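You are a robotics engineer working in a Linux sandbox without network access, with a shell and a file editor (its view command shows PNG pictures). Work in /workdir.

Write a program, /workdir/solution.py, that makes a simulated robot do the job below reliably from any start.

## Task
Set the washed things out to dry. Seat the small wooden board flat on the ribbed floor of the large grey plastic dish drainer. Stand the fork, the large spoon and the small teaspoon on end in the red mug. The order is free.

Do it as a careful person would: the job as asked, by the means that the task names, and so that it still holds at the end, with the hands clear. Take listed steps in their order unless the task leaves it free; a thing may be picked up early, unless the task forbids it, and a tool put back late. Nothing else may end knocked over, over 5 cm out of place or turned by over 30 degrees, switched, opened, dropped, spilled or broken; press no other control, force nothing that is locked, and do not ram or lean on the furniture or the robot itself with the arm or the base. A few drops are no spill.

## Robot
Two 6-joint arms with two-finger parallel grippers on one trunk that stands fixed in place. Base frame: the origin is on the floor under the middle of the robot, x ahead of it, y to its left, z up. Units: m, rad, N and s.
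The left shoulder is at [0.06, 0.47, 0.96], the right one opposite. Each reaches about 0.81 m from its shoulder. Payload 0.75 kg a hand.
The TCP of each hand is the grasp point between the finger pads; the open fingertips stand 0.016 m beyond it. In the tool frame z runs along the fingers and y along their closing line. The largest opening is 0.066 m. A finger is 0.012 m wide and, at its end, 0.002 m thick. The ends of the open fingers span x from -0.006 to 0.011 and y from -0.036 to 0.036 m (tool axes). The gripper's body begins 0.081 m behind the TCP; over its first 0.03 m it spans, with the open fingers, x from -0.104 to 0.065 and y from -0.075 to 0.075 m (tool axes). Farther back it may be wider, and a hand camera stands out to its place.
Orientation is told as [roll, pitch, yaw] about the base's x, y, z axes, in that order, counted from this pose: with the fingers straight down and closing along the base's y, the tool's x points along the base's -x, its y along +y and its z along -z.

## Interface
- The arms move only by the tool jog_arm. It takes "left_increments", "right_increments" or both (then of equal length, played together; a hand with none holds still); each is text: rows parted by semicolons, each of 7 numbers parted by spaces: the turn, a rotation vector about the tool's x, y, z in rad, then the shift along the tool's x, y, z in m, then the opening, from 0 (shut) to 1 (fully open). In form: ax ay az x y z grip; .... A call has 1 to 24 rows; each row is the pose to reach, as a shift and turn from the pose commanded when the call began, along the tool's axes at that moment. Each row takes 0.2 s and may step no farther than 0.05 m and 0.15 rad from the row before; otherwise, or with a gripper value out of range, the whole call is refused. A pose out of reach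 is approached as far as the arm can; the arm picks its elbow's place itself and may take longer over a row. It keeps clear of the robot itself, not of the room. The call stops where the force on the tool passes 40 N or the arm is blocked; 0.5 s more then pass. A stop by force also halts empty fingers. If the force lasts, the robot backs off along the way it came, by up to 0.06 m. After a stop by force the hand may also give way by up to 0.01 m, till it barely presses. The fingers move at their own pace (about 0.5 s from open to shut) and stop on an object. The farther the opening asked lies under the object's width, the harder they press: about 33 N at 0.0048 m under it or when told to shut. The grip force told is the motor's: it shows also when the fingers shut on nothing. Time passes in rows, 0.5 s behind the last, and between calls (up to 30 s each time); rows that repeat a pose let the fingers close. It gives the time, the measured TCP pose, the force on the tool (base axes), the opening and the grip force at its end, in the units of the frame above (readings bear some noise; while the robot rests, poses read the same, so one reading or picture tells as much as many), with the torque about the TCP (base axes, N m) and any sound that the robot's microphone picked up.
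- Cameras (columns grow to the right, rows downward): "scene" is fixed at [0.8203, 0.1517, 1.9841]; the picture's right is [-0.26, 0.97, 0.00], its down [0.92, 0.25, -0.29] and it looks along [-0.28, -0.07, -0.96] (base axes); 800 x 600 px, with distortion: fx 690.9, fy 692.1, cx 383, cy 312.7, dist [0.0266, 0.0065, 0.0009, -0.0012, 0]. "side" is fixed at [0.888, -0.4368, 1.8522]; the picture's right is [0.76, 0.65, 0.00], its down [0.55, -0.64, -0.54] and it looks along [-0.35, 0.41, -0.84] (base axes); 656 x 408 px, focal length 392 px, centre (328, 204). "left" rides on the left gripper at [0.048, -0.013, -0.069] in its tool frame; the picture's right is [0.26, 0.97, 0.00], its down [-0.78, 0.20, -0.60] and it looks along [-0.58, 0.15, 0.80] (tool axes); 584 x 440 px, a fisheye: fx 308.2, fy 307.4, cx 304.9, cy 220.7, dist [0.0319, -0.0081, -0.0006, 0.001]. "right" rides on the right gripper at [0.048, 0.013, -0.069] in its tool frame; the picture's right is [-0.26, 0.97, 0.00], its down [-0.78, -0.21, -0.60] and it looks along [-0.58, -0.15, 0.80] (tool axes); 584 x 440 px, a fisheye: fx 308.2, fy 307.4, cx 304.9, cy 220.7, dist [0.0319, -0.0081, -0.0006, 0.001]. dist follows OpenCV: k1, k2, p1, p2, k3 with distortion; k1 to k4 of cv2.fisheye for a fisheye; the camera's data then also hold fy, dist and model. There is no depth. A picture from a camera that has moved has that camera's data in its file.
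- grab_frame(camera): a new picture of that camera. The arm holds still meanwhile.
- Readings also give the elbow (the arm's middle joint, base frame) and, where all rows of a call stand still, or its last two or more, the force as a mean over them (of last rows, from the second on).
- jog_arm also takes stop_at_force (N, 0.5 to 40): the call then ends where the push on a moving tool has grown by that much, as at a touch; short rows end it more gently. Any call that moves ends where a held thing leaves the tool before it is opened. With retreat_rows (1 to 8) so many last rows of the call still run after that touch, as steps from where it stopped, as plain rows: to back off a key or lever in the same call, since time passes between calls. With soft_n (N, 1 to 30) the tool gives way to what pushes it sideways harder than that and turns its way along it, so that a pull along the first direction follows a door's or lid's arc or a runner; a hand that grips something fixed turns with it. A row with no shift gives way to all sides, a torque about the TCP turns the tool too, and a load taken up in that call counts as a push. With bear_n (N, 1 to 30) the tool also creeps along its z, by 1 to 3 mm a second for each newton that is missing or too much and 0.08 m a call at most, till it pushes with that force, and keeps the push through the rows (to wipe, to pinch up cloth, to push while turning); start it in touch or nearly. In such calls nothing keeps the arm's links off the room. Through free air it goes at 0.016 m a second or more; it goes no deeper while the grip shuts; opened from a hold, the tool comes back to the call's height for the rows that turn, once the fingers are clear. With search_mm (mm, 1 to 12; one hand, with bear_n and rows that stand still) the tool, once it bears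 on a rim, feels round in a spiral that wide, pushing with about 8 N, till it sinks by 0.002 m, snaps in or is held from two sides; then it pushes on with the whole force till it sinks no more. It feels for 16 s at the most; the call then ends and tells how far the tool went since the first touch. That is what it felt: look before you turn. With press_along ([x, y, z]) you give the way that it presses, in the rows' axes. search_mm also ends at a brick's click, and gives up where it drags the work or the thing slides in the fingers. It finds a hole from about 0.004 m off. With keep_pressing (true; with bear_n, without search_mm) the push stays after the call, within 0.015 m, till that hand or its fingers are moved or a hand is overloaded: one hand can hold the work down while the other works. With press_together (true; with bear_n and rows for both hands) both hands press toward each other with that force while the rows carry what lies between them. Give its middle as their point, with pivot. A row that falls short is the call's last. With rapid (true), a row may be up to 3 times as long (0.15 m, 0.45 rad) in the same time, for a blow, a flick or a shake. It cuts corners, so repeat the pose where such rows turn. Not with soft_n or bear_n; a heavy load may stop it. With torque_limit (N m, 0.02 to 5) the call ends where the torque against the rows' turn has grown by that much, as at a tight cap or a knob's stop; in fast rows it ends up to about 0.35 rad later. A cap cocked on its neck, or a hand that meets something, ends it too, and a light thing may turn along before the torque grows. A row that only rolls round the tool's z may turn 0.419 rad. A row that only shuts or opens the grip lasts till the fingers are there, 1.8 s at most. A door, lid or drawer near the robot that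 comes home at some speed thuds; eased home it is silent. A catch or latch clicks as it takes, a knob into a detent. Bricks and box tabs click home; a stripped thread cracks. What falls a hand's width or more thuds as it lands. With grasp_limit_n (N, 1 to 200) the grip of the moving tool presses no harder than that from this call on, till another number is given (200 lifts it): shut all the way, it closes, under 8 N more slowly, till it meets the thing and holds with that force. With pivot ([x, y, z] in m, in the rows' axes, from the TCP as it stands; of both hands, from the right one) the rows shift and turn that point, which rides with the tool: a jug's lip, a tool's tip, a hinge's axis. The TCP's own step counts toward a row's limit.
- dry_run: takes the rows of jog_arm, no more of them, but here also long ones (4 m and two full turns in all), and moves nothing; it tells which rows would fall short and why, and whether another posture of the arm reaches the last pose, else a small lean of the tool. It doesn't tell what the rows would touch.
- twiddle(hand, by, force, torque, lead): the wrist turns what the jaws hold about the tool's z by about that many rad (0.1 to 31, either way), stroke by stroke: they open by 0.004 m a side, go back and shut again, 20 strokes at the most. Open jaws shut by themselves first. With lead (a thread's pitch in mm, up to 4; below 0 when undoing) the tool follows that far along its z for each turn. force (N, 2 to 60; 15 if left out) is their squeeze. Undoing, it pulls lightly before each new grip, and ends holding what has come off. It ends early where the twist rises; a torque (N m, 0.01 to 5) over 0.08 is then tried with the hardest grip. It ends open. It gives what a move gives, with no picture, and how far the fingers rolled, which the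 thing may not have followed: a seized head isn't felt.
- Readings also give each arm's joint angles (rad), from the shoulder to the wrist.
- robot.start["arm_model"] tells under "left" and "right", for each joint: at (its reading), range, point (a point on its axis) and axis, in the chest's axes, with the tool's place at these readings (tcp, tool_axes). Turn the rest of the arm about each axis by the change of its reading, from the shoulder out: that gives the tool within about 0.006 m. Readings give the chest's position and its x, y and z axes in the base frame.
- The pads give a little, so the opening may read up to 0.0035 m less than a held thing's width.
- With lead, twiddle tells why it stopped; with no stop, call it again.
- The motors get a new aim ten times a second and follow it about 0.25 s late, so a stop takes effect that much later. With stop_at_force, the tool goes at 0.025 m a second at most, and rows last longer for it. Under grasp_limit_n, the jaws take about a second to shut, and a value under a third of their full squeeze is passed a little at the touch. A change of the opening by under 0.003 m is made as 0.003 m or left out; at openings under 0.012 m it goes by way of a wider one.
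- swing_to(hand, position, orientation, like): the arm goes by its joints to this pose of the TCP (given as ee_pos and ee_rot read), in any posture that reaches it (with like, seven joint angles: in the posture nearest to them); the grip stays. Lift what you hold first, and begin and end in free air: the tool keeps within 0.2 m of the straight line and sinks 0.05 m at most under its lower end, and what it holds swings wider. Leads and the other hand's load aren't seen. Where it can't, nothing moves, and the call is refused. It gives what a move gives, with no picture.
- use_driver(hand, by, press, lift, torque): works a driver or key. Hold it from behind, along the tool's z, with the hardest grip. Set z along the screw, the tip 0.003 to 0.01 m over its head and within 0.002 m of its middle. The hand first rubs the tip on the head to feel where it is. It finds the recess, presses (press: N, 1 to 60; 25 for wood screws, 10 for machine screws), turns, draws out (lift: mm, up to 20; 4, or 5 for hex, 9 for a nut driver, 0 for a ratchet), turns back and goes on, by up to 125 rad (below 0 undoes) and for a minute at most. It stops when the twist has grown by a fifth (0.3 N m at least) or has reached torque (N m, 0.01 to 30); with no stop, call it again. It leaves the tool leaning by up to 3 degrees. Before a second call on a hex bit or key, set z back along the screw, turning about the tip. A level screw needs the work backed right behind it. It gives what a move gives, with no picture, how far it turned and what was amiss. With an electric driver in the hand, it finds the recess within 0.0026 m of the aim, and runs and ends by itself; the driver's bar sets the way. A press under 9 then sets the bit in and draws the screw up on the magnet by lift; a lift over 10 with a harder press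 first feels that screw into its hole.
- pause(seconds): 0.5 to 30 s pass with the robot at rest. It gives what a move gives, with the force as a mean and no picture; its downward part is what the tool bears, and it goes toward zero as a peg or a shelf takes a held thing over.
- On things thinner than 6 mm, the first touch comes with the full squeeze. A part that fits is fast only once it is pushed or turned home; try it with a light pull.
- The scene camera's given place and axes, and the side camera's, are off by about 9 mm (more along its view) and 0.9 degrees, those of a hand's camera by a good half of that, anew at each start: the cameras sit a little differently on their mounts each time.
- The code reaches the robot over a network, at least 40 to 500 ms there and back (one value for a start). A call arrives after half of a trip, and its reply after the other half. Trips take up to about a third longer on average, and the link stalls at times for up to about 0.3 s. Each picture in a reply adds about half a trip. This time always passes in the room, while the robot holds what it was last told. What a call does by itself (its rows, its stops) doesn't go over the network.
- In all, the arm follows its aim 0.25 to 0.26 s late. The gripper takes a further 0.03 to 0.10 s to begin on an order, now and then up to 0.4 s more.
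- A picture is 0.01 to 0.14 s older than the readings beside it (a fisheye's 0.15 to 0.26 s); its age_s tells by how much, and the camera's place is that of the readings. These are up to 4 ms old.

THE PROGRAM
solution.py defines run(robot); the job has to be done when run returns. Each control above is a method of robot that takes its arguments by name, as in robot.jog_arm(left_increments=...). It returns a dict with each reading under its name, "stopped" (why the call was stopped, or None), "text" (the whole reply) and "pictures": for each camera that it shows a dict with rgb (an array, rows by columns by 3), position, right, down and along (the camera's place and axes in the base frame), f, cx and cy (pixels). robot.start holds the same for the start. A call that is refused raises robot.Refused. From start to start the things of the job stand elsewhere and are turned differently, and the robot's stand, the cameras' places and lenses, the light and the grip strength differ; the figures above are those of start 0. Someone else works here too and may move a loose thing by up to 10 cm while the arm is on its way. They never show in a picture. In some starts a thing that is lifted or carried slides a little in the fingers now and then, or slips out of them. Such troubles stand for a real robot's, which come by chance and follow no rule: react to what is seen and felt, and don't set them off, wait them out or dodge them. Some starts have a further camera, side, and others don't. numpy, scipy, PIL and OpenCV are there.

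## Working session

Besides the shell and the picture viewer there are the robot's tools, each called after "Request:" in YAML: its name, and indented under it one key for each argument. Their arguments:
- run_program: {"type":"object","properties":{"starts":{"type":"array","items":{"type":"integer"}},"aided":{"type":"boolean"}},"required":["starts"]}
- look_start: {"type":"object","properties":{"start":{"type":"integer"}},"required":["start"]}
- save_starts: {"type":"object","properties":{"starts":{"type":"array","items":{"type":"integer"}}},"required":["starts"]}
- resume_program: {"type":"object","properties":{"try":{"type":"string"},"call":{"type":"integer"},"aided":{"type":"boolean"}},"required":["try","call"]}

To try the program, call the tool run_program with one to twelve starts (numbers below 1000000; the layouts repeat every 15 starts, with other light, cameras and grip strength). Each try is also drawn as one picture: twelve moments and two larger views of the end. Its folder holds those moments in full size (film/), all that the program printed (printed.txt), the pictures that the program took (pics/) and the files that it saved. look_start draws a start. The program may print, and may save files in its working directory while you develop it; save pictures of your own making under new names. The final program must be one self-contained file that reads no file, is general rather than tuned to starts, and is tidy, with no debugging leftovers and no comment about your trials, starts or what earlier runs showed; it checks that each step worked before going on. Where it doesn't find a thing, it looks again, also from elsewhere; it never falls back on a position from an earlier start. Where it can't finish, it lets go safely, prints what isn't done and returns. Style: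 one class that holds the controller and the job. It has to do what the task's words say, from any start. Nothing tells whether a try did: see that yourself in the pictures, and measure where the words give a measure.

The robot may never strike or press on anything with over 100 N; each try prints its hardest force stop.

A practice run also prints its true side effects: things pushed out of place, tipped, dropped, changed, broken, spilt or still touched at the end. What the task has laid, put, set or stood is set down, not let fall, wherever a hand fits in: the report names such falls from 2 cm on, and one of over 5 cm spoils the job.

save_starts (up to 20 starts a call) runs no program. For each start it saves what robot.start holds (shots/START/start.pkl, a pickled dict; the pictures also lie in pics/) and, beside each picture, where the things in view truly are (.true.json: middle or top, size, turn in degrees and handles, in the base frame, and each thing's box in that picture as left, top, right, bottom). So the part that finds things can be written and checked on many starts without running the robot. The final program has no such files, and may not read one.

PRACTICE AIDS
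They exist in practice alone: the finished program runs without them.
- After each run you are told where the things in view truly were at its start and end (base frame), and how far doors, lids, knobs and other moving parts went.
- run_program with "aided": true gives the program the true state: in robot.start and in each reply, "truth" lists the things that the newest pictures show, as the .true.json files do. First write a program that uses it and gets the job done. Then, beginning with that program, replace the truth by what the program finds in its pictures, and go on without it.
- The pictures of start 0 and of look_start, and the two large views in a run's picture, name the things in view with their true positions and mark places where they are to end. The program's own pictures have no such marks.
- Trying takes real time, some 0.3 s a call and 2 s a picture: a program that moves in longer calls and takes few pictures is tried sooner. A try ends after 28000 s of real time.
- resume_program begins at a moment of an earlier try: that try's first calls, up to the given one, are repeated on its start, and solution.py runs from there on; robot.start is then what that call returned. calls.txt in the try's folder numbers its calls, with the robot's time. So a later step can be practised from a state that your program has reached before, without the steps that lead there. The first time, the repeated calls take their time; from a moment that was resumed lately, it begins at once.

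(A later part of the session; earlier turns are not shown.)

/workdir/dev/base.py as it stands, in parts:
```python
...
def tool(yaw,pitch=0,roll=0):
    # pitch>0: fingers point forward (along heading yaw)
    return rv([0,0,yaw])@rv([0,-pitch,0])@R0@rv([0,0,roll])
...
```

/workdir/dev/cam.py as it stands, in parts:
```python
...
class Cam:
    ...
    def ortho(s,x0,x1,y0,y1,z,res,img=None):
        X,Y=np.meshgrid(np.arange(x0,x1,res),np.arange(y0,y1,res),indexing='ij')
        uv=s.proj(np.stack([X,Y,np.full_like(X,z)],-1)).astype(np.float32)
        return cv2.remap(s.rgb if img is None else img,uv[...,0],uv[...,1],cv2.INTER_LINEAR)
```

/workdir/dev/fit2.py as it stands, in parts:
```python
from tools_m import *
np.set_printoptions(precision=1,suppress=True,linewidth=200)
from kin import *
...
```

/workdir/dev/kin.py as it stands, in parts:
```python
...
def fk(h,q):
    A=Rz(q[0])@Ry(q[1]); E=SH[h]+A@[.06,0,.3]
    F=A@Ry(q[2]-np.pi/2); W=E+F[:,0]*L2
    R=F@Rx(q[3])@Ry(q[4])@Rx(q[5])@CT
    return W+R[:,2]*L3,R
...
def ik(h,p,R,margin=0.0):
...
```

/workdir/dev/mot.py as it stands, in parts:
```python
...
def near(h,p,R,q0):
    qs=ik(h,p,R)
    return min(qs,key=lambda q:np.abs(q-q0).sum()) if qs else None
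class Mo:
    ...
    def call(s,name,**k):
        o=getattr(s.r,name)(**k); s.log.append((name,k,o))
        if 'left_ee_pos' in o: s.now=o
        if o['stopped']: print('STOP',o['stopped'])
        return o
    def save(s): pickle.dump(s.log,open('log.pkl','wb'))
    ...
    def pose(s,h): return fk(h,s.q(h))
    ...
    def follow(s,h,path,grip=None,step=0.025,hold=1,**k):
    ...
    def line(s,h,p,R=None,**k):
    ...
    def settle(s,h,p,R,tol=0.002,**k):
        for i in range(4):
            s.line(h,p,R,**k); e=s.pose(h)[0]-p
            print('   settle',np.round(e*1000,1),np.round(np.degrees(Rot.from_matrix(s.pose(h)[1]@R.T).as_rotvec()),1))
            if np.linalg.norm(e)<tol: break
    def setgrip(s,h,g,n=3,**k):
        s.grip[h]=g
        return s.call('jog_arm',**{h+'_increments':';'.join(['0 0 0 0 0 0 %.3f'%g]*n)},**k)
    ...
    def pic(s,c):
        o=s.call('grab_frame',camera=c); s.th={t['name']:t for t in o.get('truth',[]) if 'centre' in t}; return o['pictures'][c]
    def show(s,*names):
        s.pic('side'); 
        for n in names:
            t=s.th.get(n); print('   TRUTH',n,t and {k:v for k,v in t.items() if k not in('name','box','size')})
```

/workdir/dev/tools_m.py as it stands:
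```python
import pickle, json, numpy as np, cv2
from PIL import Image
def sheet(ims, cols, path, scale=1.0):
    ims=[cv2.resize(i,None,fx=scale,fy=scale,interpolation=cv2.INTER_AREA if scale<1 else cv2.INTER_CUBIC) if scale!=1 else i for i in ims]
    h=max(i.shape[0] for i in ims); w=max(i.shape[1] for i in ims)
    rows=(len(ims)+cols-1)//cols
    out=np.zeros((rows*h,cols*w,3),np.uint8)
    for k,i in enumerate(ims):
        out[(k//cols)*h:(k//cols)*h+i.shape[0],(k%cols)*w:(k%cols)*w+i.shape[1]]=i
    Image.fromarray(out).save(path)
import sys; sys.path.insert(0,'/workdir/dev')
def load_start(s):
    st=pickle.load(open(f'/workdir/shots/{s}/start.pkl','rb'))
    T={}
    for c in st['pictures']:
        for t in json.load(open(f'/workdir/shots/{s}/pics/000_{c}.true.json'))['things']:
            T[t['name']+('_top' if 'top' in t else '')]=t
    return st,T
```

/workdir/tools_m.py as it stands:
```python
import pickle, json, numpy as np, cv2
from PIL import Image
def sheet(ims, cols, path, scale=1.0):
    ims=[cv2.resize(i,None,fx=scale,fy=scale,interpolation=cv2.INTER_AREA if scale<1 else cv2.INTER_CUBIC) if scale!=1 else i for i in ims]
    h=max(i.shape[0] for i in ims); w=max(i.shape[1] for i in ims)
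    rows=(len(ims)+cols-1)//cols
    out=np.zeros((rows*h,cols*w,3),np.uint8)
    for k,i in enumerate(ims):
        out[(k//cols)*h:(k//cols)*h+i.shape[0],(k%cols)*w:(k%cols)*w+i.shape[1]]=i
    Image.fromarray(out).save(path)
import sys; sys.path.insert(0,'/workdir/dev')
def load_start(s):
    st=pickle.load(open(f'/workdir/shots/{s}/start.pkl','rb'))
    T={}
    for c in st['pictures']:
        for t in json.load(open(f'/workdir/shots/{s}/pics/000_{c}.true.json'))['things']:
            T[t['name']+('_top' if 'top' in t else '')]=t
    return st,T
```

View /workdir/runs/010_start0/film.png

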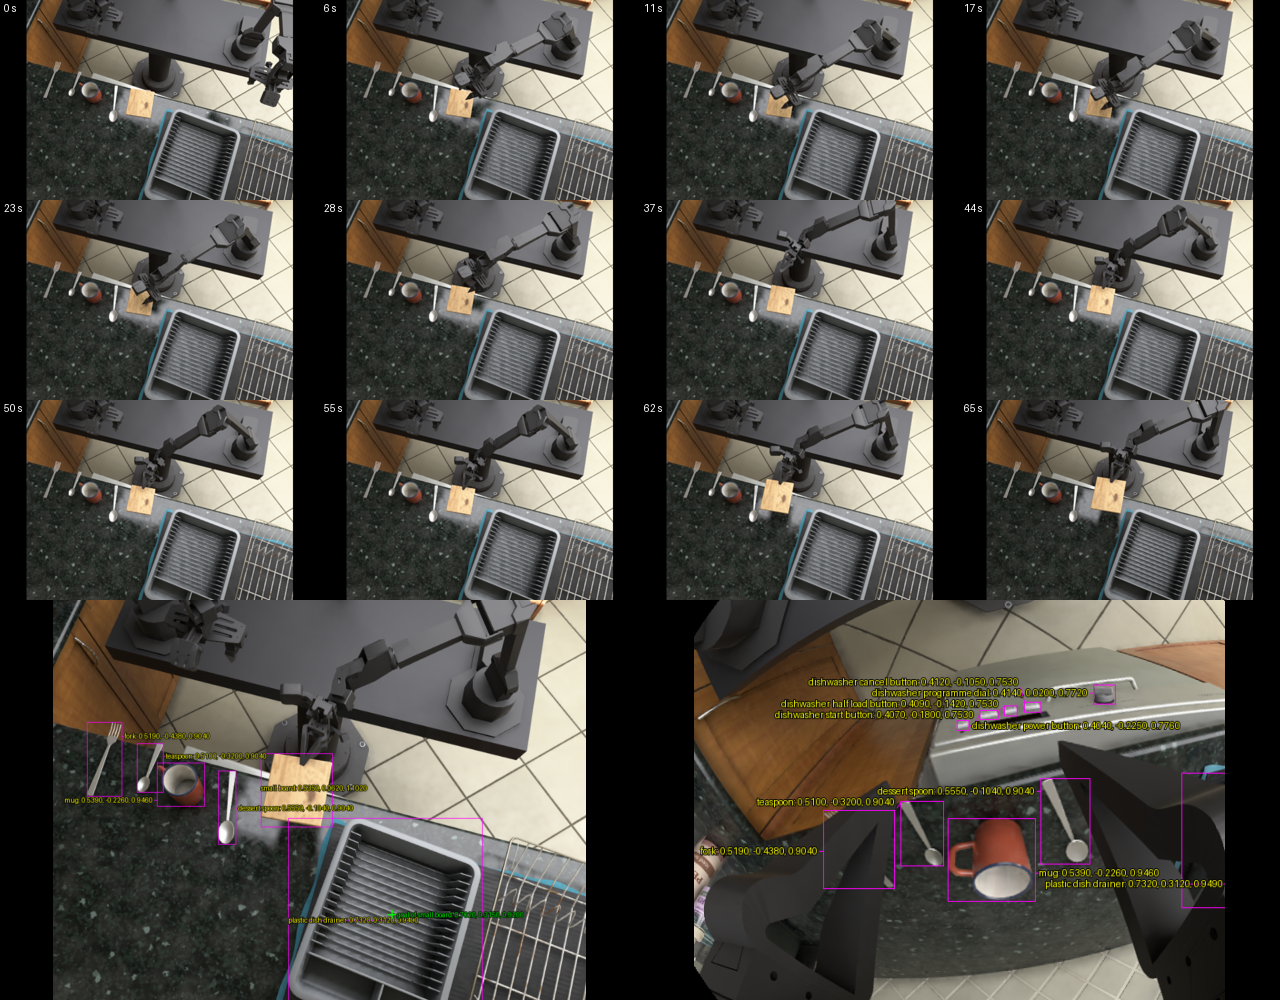

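```bash
cd /workdir
cat > dev/exp.py <<'E'
def run(robot):
    m=Mo(robot)
    try: job(m)
    finally: m.save()
import io,contextlib
quiet=lambda: contextlib.redirect_stdout(io.StringIO())
np.set_printoptions(precision=4,suppress=True,linewidth=200)
def job(m):
    h='left'; m.off[h]=np.radians([1,-.1,.2,-1.6,1.4,3]); N='small board'
    R=tool(-0.75,0.6); tip=np.array([0.525,0.016,0.908]); TP=np.array([0.011,0,0.016]); P=tip-R@TP
    m.follow(h,[near(h,P+[-0.02,0.02,0.08],R,m.q(h))],grip=0.75)
    with quiet(): m.settle(h,P+[0,0,0.012],R)
    def st(t): print(t,m.pose(h)[0]+m.pose(h)[1]@TP,m.now['left_contact_force'],m.q(h)-m.off[h]-m.cmd.get(h,m.q(h))); m.show(N)
    m.line(h,P+[0,0,-0.010],R,step=0.005); st('pressed')
    m.line(h,P+[-0.02,0.03,-0.010],R,step=0.005); st('dragged')
    R2=tool(-0.45,0.6); m.line(h,tip+[-0.02,0.03,-0.010]-R2@TP,R2,step=0.005); st('turned')
    m.line(h,m.pose(h)[0]+[0,0,0.03]); st('up')
    tip=np.array(m.th[N]['centre'])+[0.005,0,0.004]; P=tip-R2@TP
    with quiet(): m.settle(h,P+[0,0,0.003],R2)
    p0,A=fk(h,m.cmd[h]); down=A.T@[0,0,-1.]
    o=m.call('jog_arm',left_increments=';'.join(['0 0 0 0 0 0 0.75']*6),bear_n=5,press_along=down.tolist()); print(o['text'][:200]); st('bear')
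    d=A.T@[0.482-m.th[N]['centre'][0],0,0]; w=A.T@[0,0,-np.radians(m.th[N]['yaw'])-0.15]
    o=m.call('jog_arm',left_increments=';'.join(' '.join('%.5f'%x for x in [*(w*f),*(d*f),0.75]) for f in np.r_[0,0,np.linspace(0,1,10),1]),bear_n=5,press_along=down.tolist(),pivot=TP.tolist()); st('beardrag')
    d=A.T@[0,0,0.05]
    m.call('jog_arm',left_increments=';'.join(' '.join('%.5f'%x for x in [0,0,0,*(d*f),0.75]) for f in (.3,.6,1))); del m.cmd[h]
    m.line(h,m.pose(h)[0]+[-0.04,0.04,0.08]); m.pic(h); st('off')
    t=m.th[N]; a=np.radians(t['yaw']); c=np.array(t['centre']); u=np.array([np.cos(a),np.sin(a),0]); L=0.135
    R=tool(a,np.pi/2-0.03,np.pi/2)
    back=max((c[0]-0.442)/u[0],L/2-0.028); print('bite',L/2-back)
    tip=c-u*back; P=tip-R@[0.003,0,0.016]
    q=[q for q in ik(h,P-R[:,2]*0.05+[0,0,0.12],R) if q[4]<0][0]
    m.follow(h,[q],grip=0.6)
    with quiet(): m.settle(h,P-R[:,2]*0.05,R)
    m.pic(h)
    with quiet(): m.line(h,P,R,step=0.01)
    m.pic(h); st('at pinch')
    o=m.setgrip(h,0); print('w',o['left_width'],o['left_gripper_force']); m.show(N); m.pic(h)
    p,R=m.pose(h); f=R.T@(c-p); ub=R.T@u; nb=R.T@[0,0,1]
    m.line(h,p+[0,0,0.02],R,step=0.006); m.show(N)
    m.line(h,p+[0.03,0,0.16],R); m.show(N); m.pic(h)
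    hd=np.radians(-6); e=np.array([np.cos(hd),np.sin(hd),0]); Z=np.array([0,0,1.])
    far=np.array([0.702,0.315,0.92])+e*L/2
    def frame(th):
        d=e*np.cos(th)-Z*np.sin(th); n=e*np.sin(th)+Z*np.cos(th)
        return d,n,np.c_[d,n,np.cross(d,n)]@np.c_[ub,nb,np.cross(ub,nb)].T
    def held(th,F):
        d,n,R=frame(th); return F-d*L/2+n*0.004-R@f,R
    P,R=held(0.25,far+[-0.05,0,0.13]); m.line(h,P,R); print(m.q(h)); m.show(N); m.pic(h)
    P,R=held(0.6,far+[0,0,0.06]); m.line(h,P,R); print(m.q(h)); m.show(N); m.pic(h)
    P,R=held(np.pi/4,far+[0,0,0.012]); 
    with quiet(): m.settle(h,P,R,step=0.01)
    print(m.q(h)); m.show(N)
    P,R=held(np.pi/4,far+[0,0,-0.002]); m.line(h,P,R,step=0.004); st('down'); m.pic(h)
    for g in (0.2,0.35,0.5): m.setgrip(h,g,1); m.show(N)
    m.pic(h)
    for tb,th,g in ((33,48,0.7),(25,53,0.9),(18,58,1),(12,62,1),(7,65,1)):
        d,n,_=frame(np.radians(tb)); edge=far-d*L
        d,n,R=frame(np.radians(th)); P=edge+d*(0.010-0.016)+n*g*0.033-R@[f[0],0,0]
        m.line(h,P,R,step=0.006,grip=g); print(tb,m.pose(h)[0]-P,m.now['left_contact_force']); m.show(N)
    m.pic(h)
    m.line(h,m.pose(h)[0]-e*0.015+[0,0,0.003],R,step=0.004); m.show(N)
    m.line(h,m.pose(h)[0]+[0,0,0.03],R,step=0.01); m.show(N)
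    m.line(h,m.pose(h)[0]+[-0.04,0,0.08],R); m.show(N,'plastic dish drainer'); m.pic(h); m.pic('scene')
E
cat dev/base.py dev/kin.py dev/mot.py dev/exp.py > solution.py
```

```text
(no output)
```

Request:
run_program:
  starts: [0]
  aided: true

```text
start 0: the program ran to its end; ended at 116 s after 77 calls; force stops 0; side effects: none; picture: runs/011_start0/film.png
truly, at the start (base frame, m): small board middle [0.521, 0.016, 0.904], turned 6.0 degrees; plastic dish drainer top [0.702, 0.315, 0.92], turned -96.0 degrees; teaspoon middle [0.51, -0.32, 0.904], turned -90.0 degrees; fork middle [0.519, -0.438, 0.904], turned 92.0 degrees; dessert spoon middle [0.555, -0.104, 0.904], turned -78.0 degrees; mug middle [0.539, -0.226, 0.946], turned -109.0 degrees; dishwasher power button middle [0.404, -0.225, 0.776], slid to -0.0 (shut 0.0, open 0.003); dishwasher start button middle [0.407, -0.18, 0.753], slid to -0.0 (shut 0.0, open 0.003); dishwasher half load button middle [0.409, -0.142, 0.753], slid to -0.0 (shut 0.0, open 0.003); dishwasher cancel button middle [0.412, -0.105, 0.753], slid to -0.0 (shut 0.0, open 0.003); plastic dish drainer middle [0.732, 0.312, 0.949], turned -96.0 degrees; draining mat middle [0.755, 0.46, 0.906], turned -92.0 degrees; drip towel middle [0.755, 0.46, 0.902], turned -92.0 degrees; wire dish rack middle [0.732, 0.668, 0.948], turned -96.0 degrees; dishwasher programme dial middle [0.414, 0.02, 0.772], turned to -0.0 degrees (shut 0.0, open 120.0)
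truly, at the end (base frame, m): small board middle [0.732, 0.31, 0.924], turned -7.0 degrees; plastic dish drainer top [0.702, 0.315, 0.92], turned -96.0 degrees; teaspoon middle [0.51, -0.32, 0.904], turned -90.0 degrees; mug top [0.545, -0.21, 0.905], turned -109.0 degrees; fork middle [0.519, -0.438, 0.904], turned 92.0 degrees; dessert spoon middle [0.555, -0.104, 0.904], turned -78.0 degrees; plastic dish drainer middle [0.732, 0.312, 0.949], turned -96.0 degrees; draining mat middle [0.755, 0.46, 0.906], turned -92.0 degrees; drip towel middle [0.755, 0.46, 0.902], turned -92.0 degrees; mug middle [0.539, -0.226, 0.946], turned -109.0 degrees; dishwasher power button middle [0.404, -0.225, 0.776], slid to -0.0 (shut 0.0, open 0.003); wire dish rack middle [0.732, 0.668, 0.948], turned -96.0 degrees; dishwasher start button middle [0.407, -0.18, 0.753], slid to -0.0 (shut 0.0, open 0.003); dishwasher half load button middle [0.409, -0.142, 0.753], slid to -0.0 (shut 0.0, open 0.003); dishwasher cancel button middle [0.412, -0.105, 0.753], slid to -0.0 (shut 0.0, open 0.003); dishwasher programme dial middle [0.414, 0.02, 0.772], turned to -0.0 degrees (shut 0.0, open 120.0)
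truly, parts that move: dishwasher power button slides from 0 (shut) to 3 (open) mm: -0 at the start, -0 to -0 on the way, -0 at the end; dishwasher start button slides from 0 (shut) to 3 (open) mm: -0 at the start, -0 to -0 on the way, -0 at the end; dishwasher half load button slides from 0 (shut) to 3 (open) mm: -0 at the start, -0 to -0 on the way, -0 at the end; dishwasher cancel button slides from 0 (shut) to 3 (open) mm: -0 at the start, -0 to -0 on the way, -0 at the end; dishwasher programme dial turns from 0 (shut) to 120 (open) degrees: -0 at the start, -0 to -0 on the way, -0 at the end; dishwasher door turns from 0 (shut) to 88 (open) degrees: -0 at the start, -0 to -0 on the way, -0 at the end
88, 0.024, 0.905], 'yaw': 0.0, 'tilt': 1, 'foot_top_z': [0.9, 0.91]}
   TRUTH small board {'centre': [0.49, 0.024, 0.92], 'yaw': 0.0, 'tilt': 2, 'foot_top_z': [0.914, 0.927]}
   TRUTH small board {'centre': [0.518, 0.023, 1.058], 'yaw': 0.0, 'tilt': 2, 'foot_top_z': [1.05, 1.065]}
[-0.3755  0.0993  1.8465 -1.2899 -0.2736  2.7734]
   TRUTH small board {'centre': [0.662, 0.31, 1.067], 'yaw': -7.0, 'tilt': 17, 'foot_top_z': [1.044, 1.091]}
[-0.3005  0.3843  1.3215  0.3161  0.5344  1.1784]
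   TRUTH small board {'centre': [0.722, 0.31, 1.017], 'yaw': -7.0, 'tilt': 37, 'foot_top_z': [0.973, 1.061]}
[-0.2845  0.5443  1.0575  0.1711  0.8044  1.3144]
   TRUTH small board {'centre': [0.732, 0.308, 0.981], 'yaw': -7.0, 'tilt': 47, 'foot_top_z': [0.928, 1.034]}
down [0.6963 0.3248 1.0056] [15.0, -4.9, 6.9] [-0.0008  0.019  -0.0058 -0.0004 -0.0035  0.0058]
   TRUTH small board {'centre': [0.735, 0.309, 0.97], 'yaw': -7.0, 'tilt': 45, 'foot_top_z': [0.92, 1.02]}
   TRUTH small board {'centre': [0.735, 0.309, 0.968], 'yaw': -7.0, 'tilt': 42, 'foot_top_z': [0.92, 1.016]}
   TRUTH small board {'centre': [0.734, 0.31, 0.964], 'yaw': -7.0, 'tilt': 37, 'foot_top_z': [0.92, 1.008]}
   TRUTH small board {'centre': [0.734, 0.31, 0.961], 'yaw': -7.0, 'tilt': 34, 'foot_top_z': [0.92, 1.003]}
33 [ 0.0014  0.0013 -0.0041] [22.5, -6.2, 0.6]
   TRUTH small board {'centre': [0.732, 0.31, 0.924], 'yaw': -7.0, 'tilt': 0, 'foot_top_z': [0.92, 0.928]}
25 [-0.0004 -0.0014 -0.0027] [-26.5, 8.0, -6.0]
   TRUTH small board {'centre': [0.732, 0.31, 0.924], 'yaw': -7.0, 'tilt': 0, 'foot_top_z': [0.92, 0.928]}
18 [-0.0016 -0.0007 -0.0016] [-26.3, 7.6, -7.5]
   TRUTH small board {'centre': [0.732, 0.31, 0.924], 'yaw': -7.0, 'tilt': 0, 'foot_top_z': [0.92, 0.928]}
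12 [-0.0003 -0.0012 -0.0014] [-25.5, 7.2, -4.9]
   TRUTH small board {'centre': [0.732, 0.31, 0.924], 'yaw': -7.0, 'tilt': 0, 'foot_top_z': [0.92, 0.928]}
7 [-0.002  -0.0001  0.0003] [-29.9, 8.2, -6.5]
   TRUTH small board {'centre': [0.732, 0.31, 0.924], 'yaw': -7.0, 'tilt': 0, 'foot_top_z': [0.92, 0.928]}
   TRUTH small board {'centre': [0.732, 0.31, 0.924], 'yaw': -7.0, 'tilt': 0, 'foot_top_z': [0.92, 0.928]}
   TRUTH small board {'centre': [0.732, 0.31, 0.924], 'yaw': -7.0, 'tilt': 0, 'foot_top_z': [0.92, 0.928]}
   TRUTH small board {'centre': [0.732, 0.31, 0.924], 'yaw': -7.0, 'tilt': 0, 'foot_top_z': [0.92, 0.928]}
   TRUTH plastic dish drainer {'centre': [0.732, 0.312, 0.949], 'yaw': -96.0, 'tilt': 0, 'foot_top_z': [0.908, 0.99]}
```

```bash
cd /workdir; cut -c1-170 runs/011_start0/printed.txt | sed "s/TRUTH small board//" | head -40
```

```text
pressed [0.5264 0.0125 0.9061] [11.9, -13.3, 14.3] [-0.     -0.0003 -0.0056  0.0006 -0.0046 -0.0031]
    {'centre': [0.521, 0.016, 0.904], 'yaw': 6.0, 'tilt': 0, 'foot_top_z': [0.9, 0.908]}
dragged [0.5062 0.0415 0.9069] [5.4, -7.2, 0.2] [-0.0044  0.0335 -0.0094 -0.0029 -0.0016  0.0002]
    {'centre': [0.517, 0.021, 0.904], 'yaw': 5.0, 'tilt': 0, 'foot_top_z': [0.9, 0.908]}
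turned [0.5065 0.0447 0.9063] [-13.6, 16.9, 1.5] [0.0007 0.0011 0.0012 0.0007 0.0052 0.0038]
    {'centre': [0.517, 0.022, 0.904], 'yaw': 5.0, 'tilt': 0, 'foot_top_z': [0.9, 0.908]}
up [0.5048 0.045  0.9305] [-0.9, 0.6, -10.5] [ 0.0007  0.0503  0.0113 -0.0054  0.0043  0.0111]
    {'centre': [0.517, 0.022, 0.904], 'yaw': 5.0, 'tilt': 0, 'foot_top_z': [0.9, 0.908]}
t: 33.1
left_ee_pos: [0.5211, 0.008, 0.9305]
left_ee_rot: [-0.03, -0.654, -0.423]
left_contact_force: [10.3, -12.7, 12.6]
left_mean force: [-1.14, 1.26, 5.64]
left_ft_torque: [0.4, 0.3, 0.21]
left_wid
bear [0.524  0.0171 0.9068] [10.3, -12.7, 12.6] [ 0.0015  0.014   0.0239  0.0116 -0.0392 -0.0078]
    {'centre': [0.517, 0.022, 0.904], 'yaw': 5.0, 'tilt': 0, 'foot_top_z': [0.9, 0.908]}
beardrag [0.4963 0.018  0.9072] [17.4, -17.0, 9.3] [ 0.0135 -0.098   0.2299 -0.1604 -0.1962  0.3042]
    {'centre': [0.494, 0.022, 0.904], 'yaw': -1.0, 'tilt': 0, 'foot_top_z': [0.9, 0.908]}
off [0.445  0.0617 0.996 ] [15.5, -16.2, 1.5] [ 0.0041  0.0463  0.     -0.0009 -0.0034  0.0011]
    {'centre': [0.488, 0.024, 0.904], 'yaw': 0.0, 'tilt': 0, 'foot_top_z': [0.9, 0.908]}
bite 0.02150000000000002
at pinch [0.44   0.0335 0.905 ] [-8.2, 16.5, 5.9] [-0.0051 -0.0007  0.0221 -0.0108 -0.0025 -0.0018]
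    {'centre': [0.488, 0.024, 0.904], 'yaw': 0.0, 'tilt': 0, 'foot_top_z': [0.9, 0.908]}
w 0.0071 33.0
    {'centre': [0.488, 0.024, 0.905], 'yaw': 0.0, 'tilt': 1, 'foot_top_z': [0.9, 0.91]}
    {'centre': [0.49, 0.024, 0.92], 'yaw': 0.0, 'tilt': 2, 'foot_top_z': [0.914, 0.927]}
    {'centre': [0.518, 0.023, 1.058], 'yaw': 0.0, 'tilt': 2, 'foot_top_z': [1.05, 1.065]}
[-0.3755  0.0993  1.8465 -1.2899 -0.2736  2.7734]
    {'centre': [0.662, 0.31, 1.067], 'yaw': -7.0, 'tilt': 17, 'foot_top_z': [1.044, 1.091]}
[-0.3005  0.3843  1.3215  0.3161  0.5344  1.1784]
    {'centre': [0.722, 0.31, 1.017], 'yaw': -7.0, 'tilt': 37, 'foot_top_z': [0.973, 1.061]}
[-0.2845  0.5443  1.0575  0.1711  0.8044  1.3144]
    {'centre': [0.732, 0.308, 0.981], 'yaw': -7.0, 'tilt': 47, 'foot_top_z': [0.928, 1.034]}
down [0.6963 0.3248 1.0056] [15.0, -4.9, 6.9] [-0.0008  0.019  -0.0058 -0.0004 -0.0035  0.0058]
    {'centre': [0.735, 0.309, 0.97], 'yaw': -7.0, 'tilt': 45, 'foot_top_z': [0.92, 1.02]}
    {'centre': [0.735, 0.309, 0.968], 'yaw': -7.0, 'tilt': 42, 'foot_top_z': [0.92, 1.016]}
    {'centre': [0.734, 0.31, 0.964], 'yaw': -7.0, 'tilt': 37, 'foot_top_z': [0.92, 1.008]}
    {'centre': [0.734, 0.31, 0.961], 'yaw': -7.0, 'tilt': 34, 'foot_top_z': [0.92, 1.003]}
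33 [ 0.0014  0.0013 -0.0041] [22.5, -6.2, 0.6]
```

```bash
cd /workdir
python - <<'E'
s=open('dev/exp.py').read()
s=s[:s.index('def job')]+'''def job(m):
    h='left'; m.off[h]=np.radians([1,-.1,.2,-1.6,1.4,3]); N='small board'
    TP=np.array([0.011,0,0.016])
    def board(): m.pic('side'); t=m.th[N]; return np.r_[t['centre'][:2],np.radians(t['yaw'])]
    first=True
    for F,g,tilt,roll,mv,n in ((3,.75,.6,0,[0,.03],8),(8,.75,.6,0,[0,-.03],8),(8,.75,.6,0,[0,.03],8),(14,.75,.6,0,[.0,.03],8),(8,.75,.55,0,[0.03,0],8),(8,.75,.55,0,[-0.03,0],8),(8,0,.55,0,[0.03,0],8),(8,0,.55,0,[-0.03,0],8),(8,0,.55,1.57,[0.03,0],8),(8,0,.55,1.57,[-0.03,0],8),(8,.75,.55,0,[0.03,-0.0],3),(14,.75,.55,0,[-0.03,-0.0],8)):
        b=board(); R=tool(-0.7,tilt,roll); P=np.r_[b[:2],0.908]-R@TP
        if first: m.follow(h,[near(h,P+[-0.02,0.02,0.08],R,m.q(h))],grip=g); first=False
        with quiet():
            m.line(h,P+[0,0,0.02],R,grip=g); m.line(h,P+[0,0,0.002],R)
        p0,A=fk(h,m.cmd[h]); down=A.T@[0,0,-1.]; d=A.T@np.r_[mv,0]; a=m.pose(h)[0]
        o=m.call('jog_arm',left_increments=';'.join(' '.join('%.5f'%x for x in [0,0,0,*(d*f),g]) for f in np.r_[np.zeros(8),np.linspace(0,1,n+1)[1:],1]),bear_n=F,press_along=down.tolist())
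        e=m.pose(h)[0]; b1=board()
        d=A.T@[0,0,0.05]
        m.call('jog_arm',left_increments=';'.join(' '.join('%.5f'%x for x in [0,0,0,*(d*f),g]) for f in (.3,.6,1))); del m.cmd[h]
        b2=board()
        print(F,g,roll,mv,'hand',(e-a)*1000,'board',(b1-b)*1000,'after',(b2-b1)*1000,'F',o['left_contact_force'],o.get('left_mean force'),'lift',(m.pose(h)[0]-e)*1000)
'''
open('dev/exp.py','w').write(s.replace('precision=4','precision=1'))
E
cat dev/base.py dev/kin.py dev/mot.py dev/exp.py > solution.py
```

```text
(no output)
```

Request:
run_program:
  starts: [0]
  aided: true

```text
start 0: the program ran to its end; ended at 142 s after 94 calls; force stops 0; side effects: none; picture: runs/012_start0/film.png
truly, at the start (base frame, m): small board middle [0.521, 0.016, 0.904], turned 6.0 degrees; plastic dish drainer top [0.702, 0.315, 0.92], turned -96.0 degrees; teaspoon middle [0.51, -0.32, 0.904], turned -90.0 degrees; fork middle [0.519, -0.438, 0.904], turned 92.0 degrees; dessert spoon middle [0.555, -0.104, 0.904], turned -78.0 degrees; mug middle [0.539, -0.226, 0.946], turned -109.0 degrees; dishwasher power button middle [0.404, -0.225, 0.776], slid to -0.0 (shut 0.0, open 0.003); dishwasher start button middle [0.407, -0.18, 0.753], slid to -0.0 (shut 0.0, open 0.003); dishwasher half load button middle [0.409, -0.142, 0.753], slid to -0.0 (shut 0.0, open 0.003); dishwasher cancel button middle [0.412, -0.105, 0.753], slid to -0.0 (shut 0.0, open 0.003); plastic dish drainer middle [0.732, 0.312, 0.949], turned -96.0 degrees; draining mat middle [0.755, 0.46, 0.906], turned -92.0 degrees; drip towel middle [0.755, 0.46, 0.902], turned -92.0 degrees; wire dish rack middle [0.732, 0.668, 0.948], turned -96.0 degrees; dishwasher programme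 dial middle [0.414, 0.02, 0.772], turned to -0.0 degrees (shut 0.0, open 120.0)
truly, at the end (base frame, m): small board middle [0.594, 0.077, 0.904], turned -2.0 degrees; plastic dish drainer top [0.703, 0.327, 0.92], turned -98.0 degrees; teaspoon middle [0.51, -0.32, 0.904], turned -90.0 degrees; fork middle [0.519, -0.438, 0.904], turned 92.0 degrees; dessert spoon middle [0.555, -0.104, 0.904], turned -78.0 degrees; dishwasher programme dial middle [0.414, 0.02, 0.772], turned to -0.0 degrees (shut 0.0, open 120.0); plastic dish drainer middle [0.733, 0.323, 0.949], turned -98.0 degrees; mug middle [0.539, -0.226, 0.946], turned -109.0 degrees; dishwasher cancel button middle [0.412, -0.105, 0.753], slid to -0.0 (shut 0.0, open 0.003); dishwasher half load button middle [0.409, -0.142, 0.753], slid to -0.0 (shut 0.0, open 0.003); dishwasher start button middle [0.407, -0.18, 0.753], slid to -0.0 (shut 0.0, open 0.003); dishwasher power button middle [0.404, -0.225, 0.776], slid to -0.0 (shut 0.0, open 0.003); draining mat middle [0.755, 0.461, 0.906], turned -92.0 degrees; drip towel middle [0.755, 0.461, 0.902], turned -92.0 degrees
truly, parts that move: dishwasher power button slides from 0 (shut) to 3 (open) mm: -0 at the start, -0 to -0 on the way, -0 at the end; dishwasher start button slides from 0 (shut) to 3 (open) mm: -0 at the start, -0 to -0 on the way, -0 at the end; dishwasher half load button slides from 0 (shut) to 3 (open) mm: -0 at the start, -0 to -0 on the way, -0 at the end; dishwasher cancel button slides from 0 (shut) to 3 (open) mm: -0 at the start, -0 to -0 on the way, -0 at the end; dishwasher programme dial turns from 0 (shut) to 120 (open) degrees: -0 at the start, -0 to -0 on the way, -0 at the end
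3 0.75 0 [0, 0.03] hand [-5.2 18.5 -3.8] board [ 84.   56.  -34.9] after [ -1.    2.  -17.5] F [15.6, -21.0, 10.1] None lift [ 1.4 11.9 15.3]
8 0.75 0 [0, -0.03] hand [  9.4 -21.8  -0.9] board [  8. -19.   0.] after [-3. -1.  0.] F [-21.6, 21.4, 12.0] None lift [-8.  -3.2 19.4]
8 0.75 0 [0, 0.03] hand [-2.6 17.4 -0.4] board [-2. 16.  0.] after [ -1.    4.  -17.5] F [21.8, -21.4, 12.5] None lift [ 0.3 13.3 22.7]
14 0.75 0 [0.0, 0.03] hand [-5.1  8.3 -4.9] board [-1.  1.  0.] after [ -2.    3.  -34.9] F [19.7, -22.3, 19.7] None lift [-0.8 17.5  7.3]
8 0.75 0 [0.03, 0] hand [26.9 -8.5 -0.7] board [25. -8.  0.] after [-3.  4.  0.] F [-3.4, 0.0, 16.2] None lift [-0.6  6.3  0.7]
8 0.75 0 [-0.03, 0] hand [-21.3   1.6   0.3] board [-18.   3.   0.] after [-5.  0.  0.] F [28.1, -16.8, 12.2] None lift [-11.8  -3.3  27.2]
8 0 0 [0.03, 0] hand [27.7 -8.7 -1.8] board [ 24.   -8.  -17.5] after [-2.  4.  0.] F [-19.4, 9.7, 13.2] None lift [-0.4  5.   1.9]
8 0 0 [-0.03, 0] hand [-20.2   3.1  -1.5] board [-21.   5.   0.] after [ -4.    0.  -17.5] F [26.9, -16.5, 12.7] None lift [-10.5  -3.9  31. ]
8 0 1.57 [0.03, 0] hand [27.7 -8.7 -4.4] board [24.  -7.  17.5] after [0. 1. 0.] F [-15.1, 8.4, 13.1] None lift [-0.4  7.3 18.3]
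8 0 1.57 [-0.03, 0] hand [-19.7   2.6  -1.1] board [-18.   3.   0.] after [-4.  0.  0.] F [26.9, -15.9, 13.1] None lift [-12.1  -1.   19.4]
8 0.75 0 [0.03, -0.0] hand [26.3 -6.2 -2.3] board [22. -5.  0.] after [ -2.    4.  -17.5] F [-20.4, 11.9, 6.8] None lift [-0.7  4.8  8.9]
14 0.75 0 [-0.03, -0.0] hand [-17.2   2.7  -0.6] board [-18.    3.   17.5] after [ -9.    0.  -17.5] F [26.5, -14.3, 18.5] None lift [-16.9  -4.2  13.5]
```

```bash
cd /workdir; cat > t_.py <<'E'
from tools_m import *
L=pickle.load(open('runs/012_start0/log.pkl','rb'))
for i,(n,k,o) in enumerate(L[:11]):
    b=[t for t in o.get('truth',[]) if t['name']=='small board']
    print(i,n,o.get('t'),o.get('left_ee_pos'),o.get('left_contact_force'),b and (b[0]['centre'],b[0]['yaw']))
E
python t_.py; ls runs/012_start0/film
```

```text
0 start 0.0 [0.397, 0.4707, 1.136] [0.5, 0.8, 0.5] ([0.521, 0.016, 0.904], 6.0)
1 grab_frame None None None ([0.521, 0.016, 0.904], 6.0)
2 swing_to 1.4 [0.3969, 0.4707, 1.136] [1.2, -0.9, -1.4] ([0.521, 0.016, 0.904], 6.0)
3 jog_arm 6.3 [0.501, 0.028, 1.0115] [-16.1, 19.0, -3.6] ([0.521, 0.016, 0.904], 6.0)
4 jog_arm 8.0 [0.5188, 0.0066, 0.9508] [-18.3, 20.1, -2.2] ([0.572, 0.044, 0.904], 5.0)
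5 jog_arm 9.2 [0.5205, 0.0054, 0.9343] [4.8, -4.5, 6.8] ([0.606, 0.062, 0.904], 5.0)
6 jog_arm 13.5 [0.5157, 0.0245, 0.9294] [15.6, -21.0, 10.1] ([0.605, 0.072, 0.904], 4.0)
7 grab_frame None None None ([0.605, 0.072, 0.904], 4.0)
8 jog_arm 15.4 [0.5172, 0.0364, 0.9441] [-2.8, 0.7, -9.7] ([0.604, 0.074, 0.904], 3.0)
9 grab_frame None None None ([0.604, 0.074, 0.904], 3.0)
10 grab_frame None None None ([0.604, 0.074, 0.904], 3.0)
00_0s.png
01_13s.png
02_25s.png
03_36s.png
04_47s.png
05_58s.png
06_79s.png
07_91s.png
08_104s.png
09_116s.png
10_131s.png
11_142s.png
```

View /workdir/runs/012_start0/film.png

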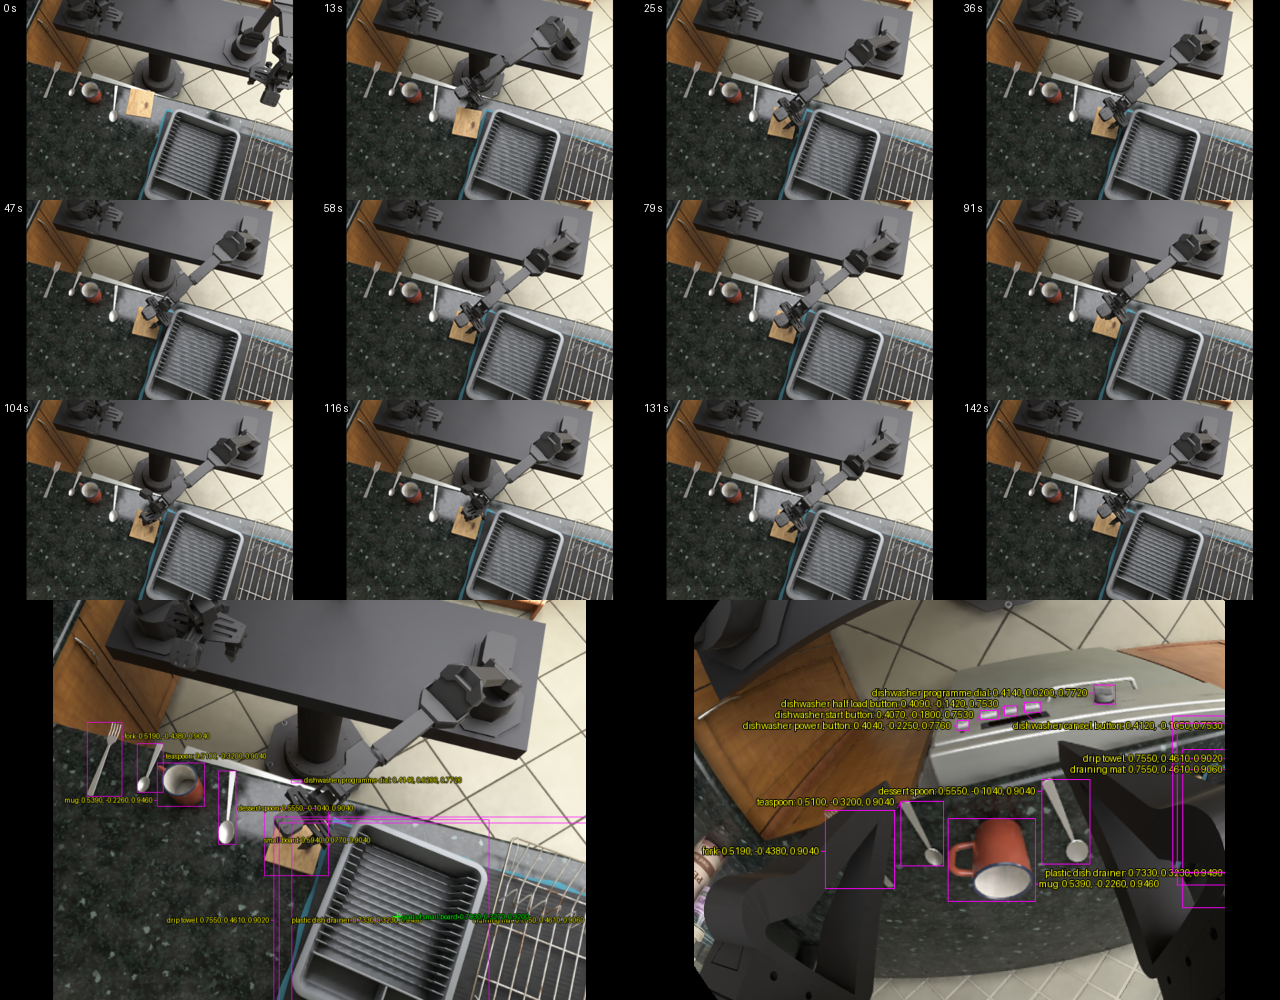

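```bash
cd /workdir
cat > t_.py <<'E'
from tools_m import *
from cam import *
ims=[]
for s in range(15):
    st,T=load_start(s); c=Cam(st['pictures']['scene'])
    o=c.ortho(0.36,1.0,-0.7,0.62,0.9,0.0025); cv2.putText(o,str(s),(5,20),0,0.7,(255,255,0),2); ims.append(o)
sheet(ims,3,'/tmp/a.png')
E
python t_.py
```

```text
(no output)
```

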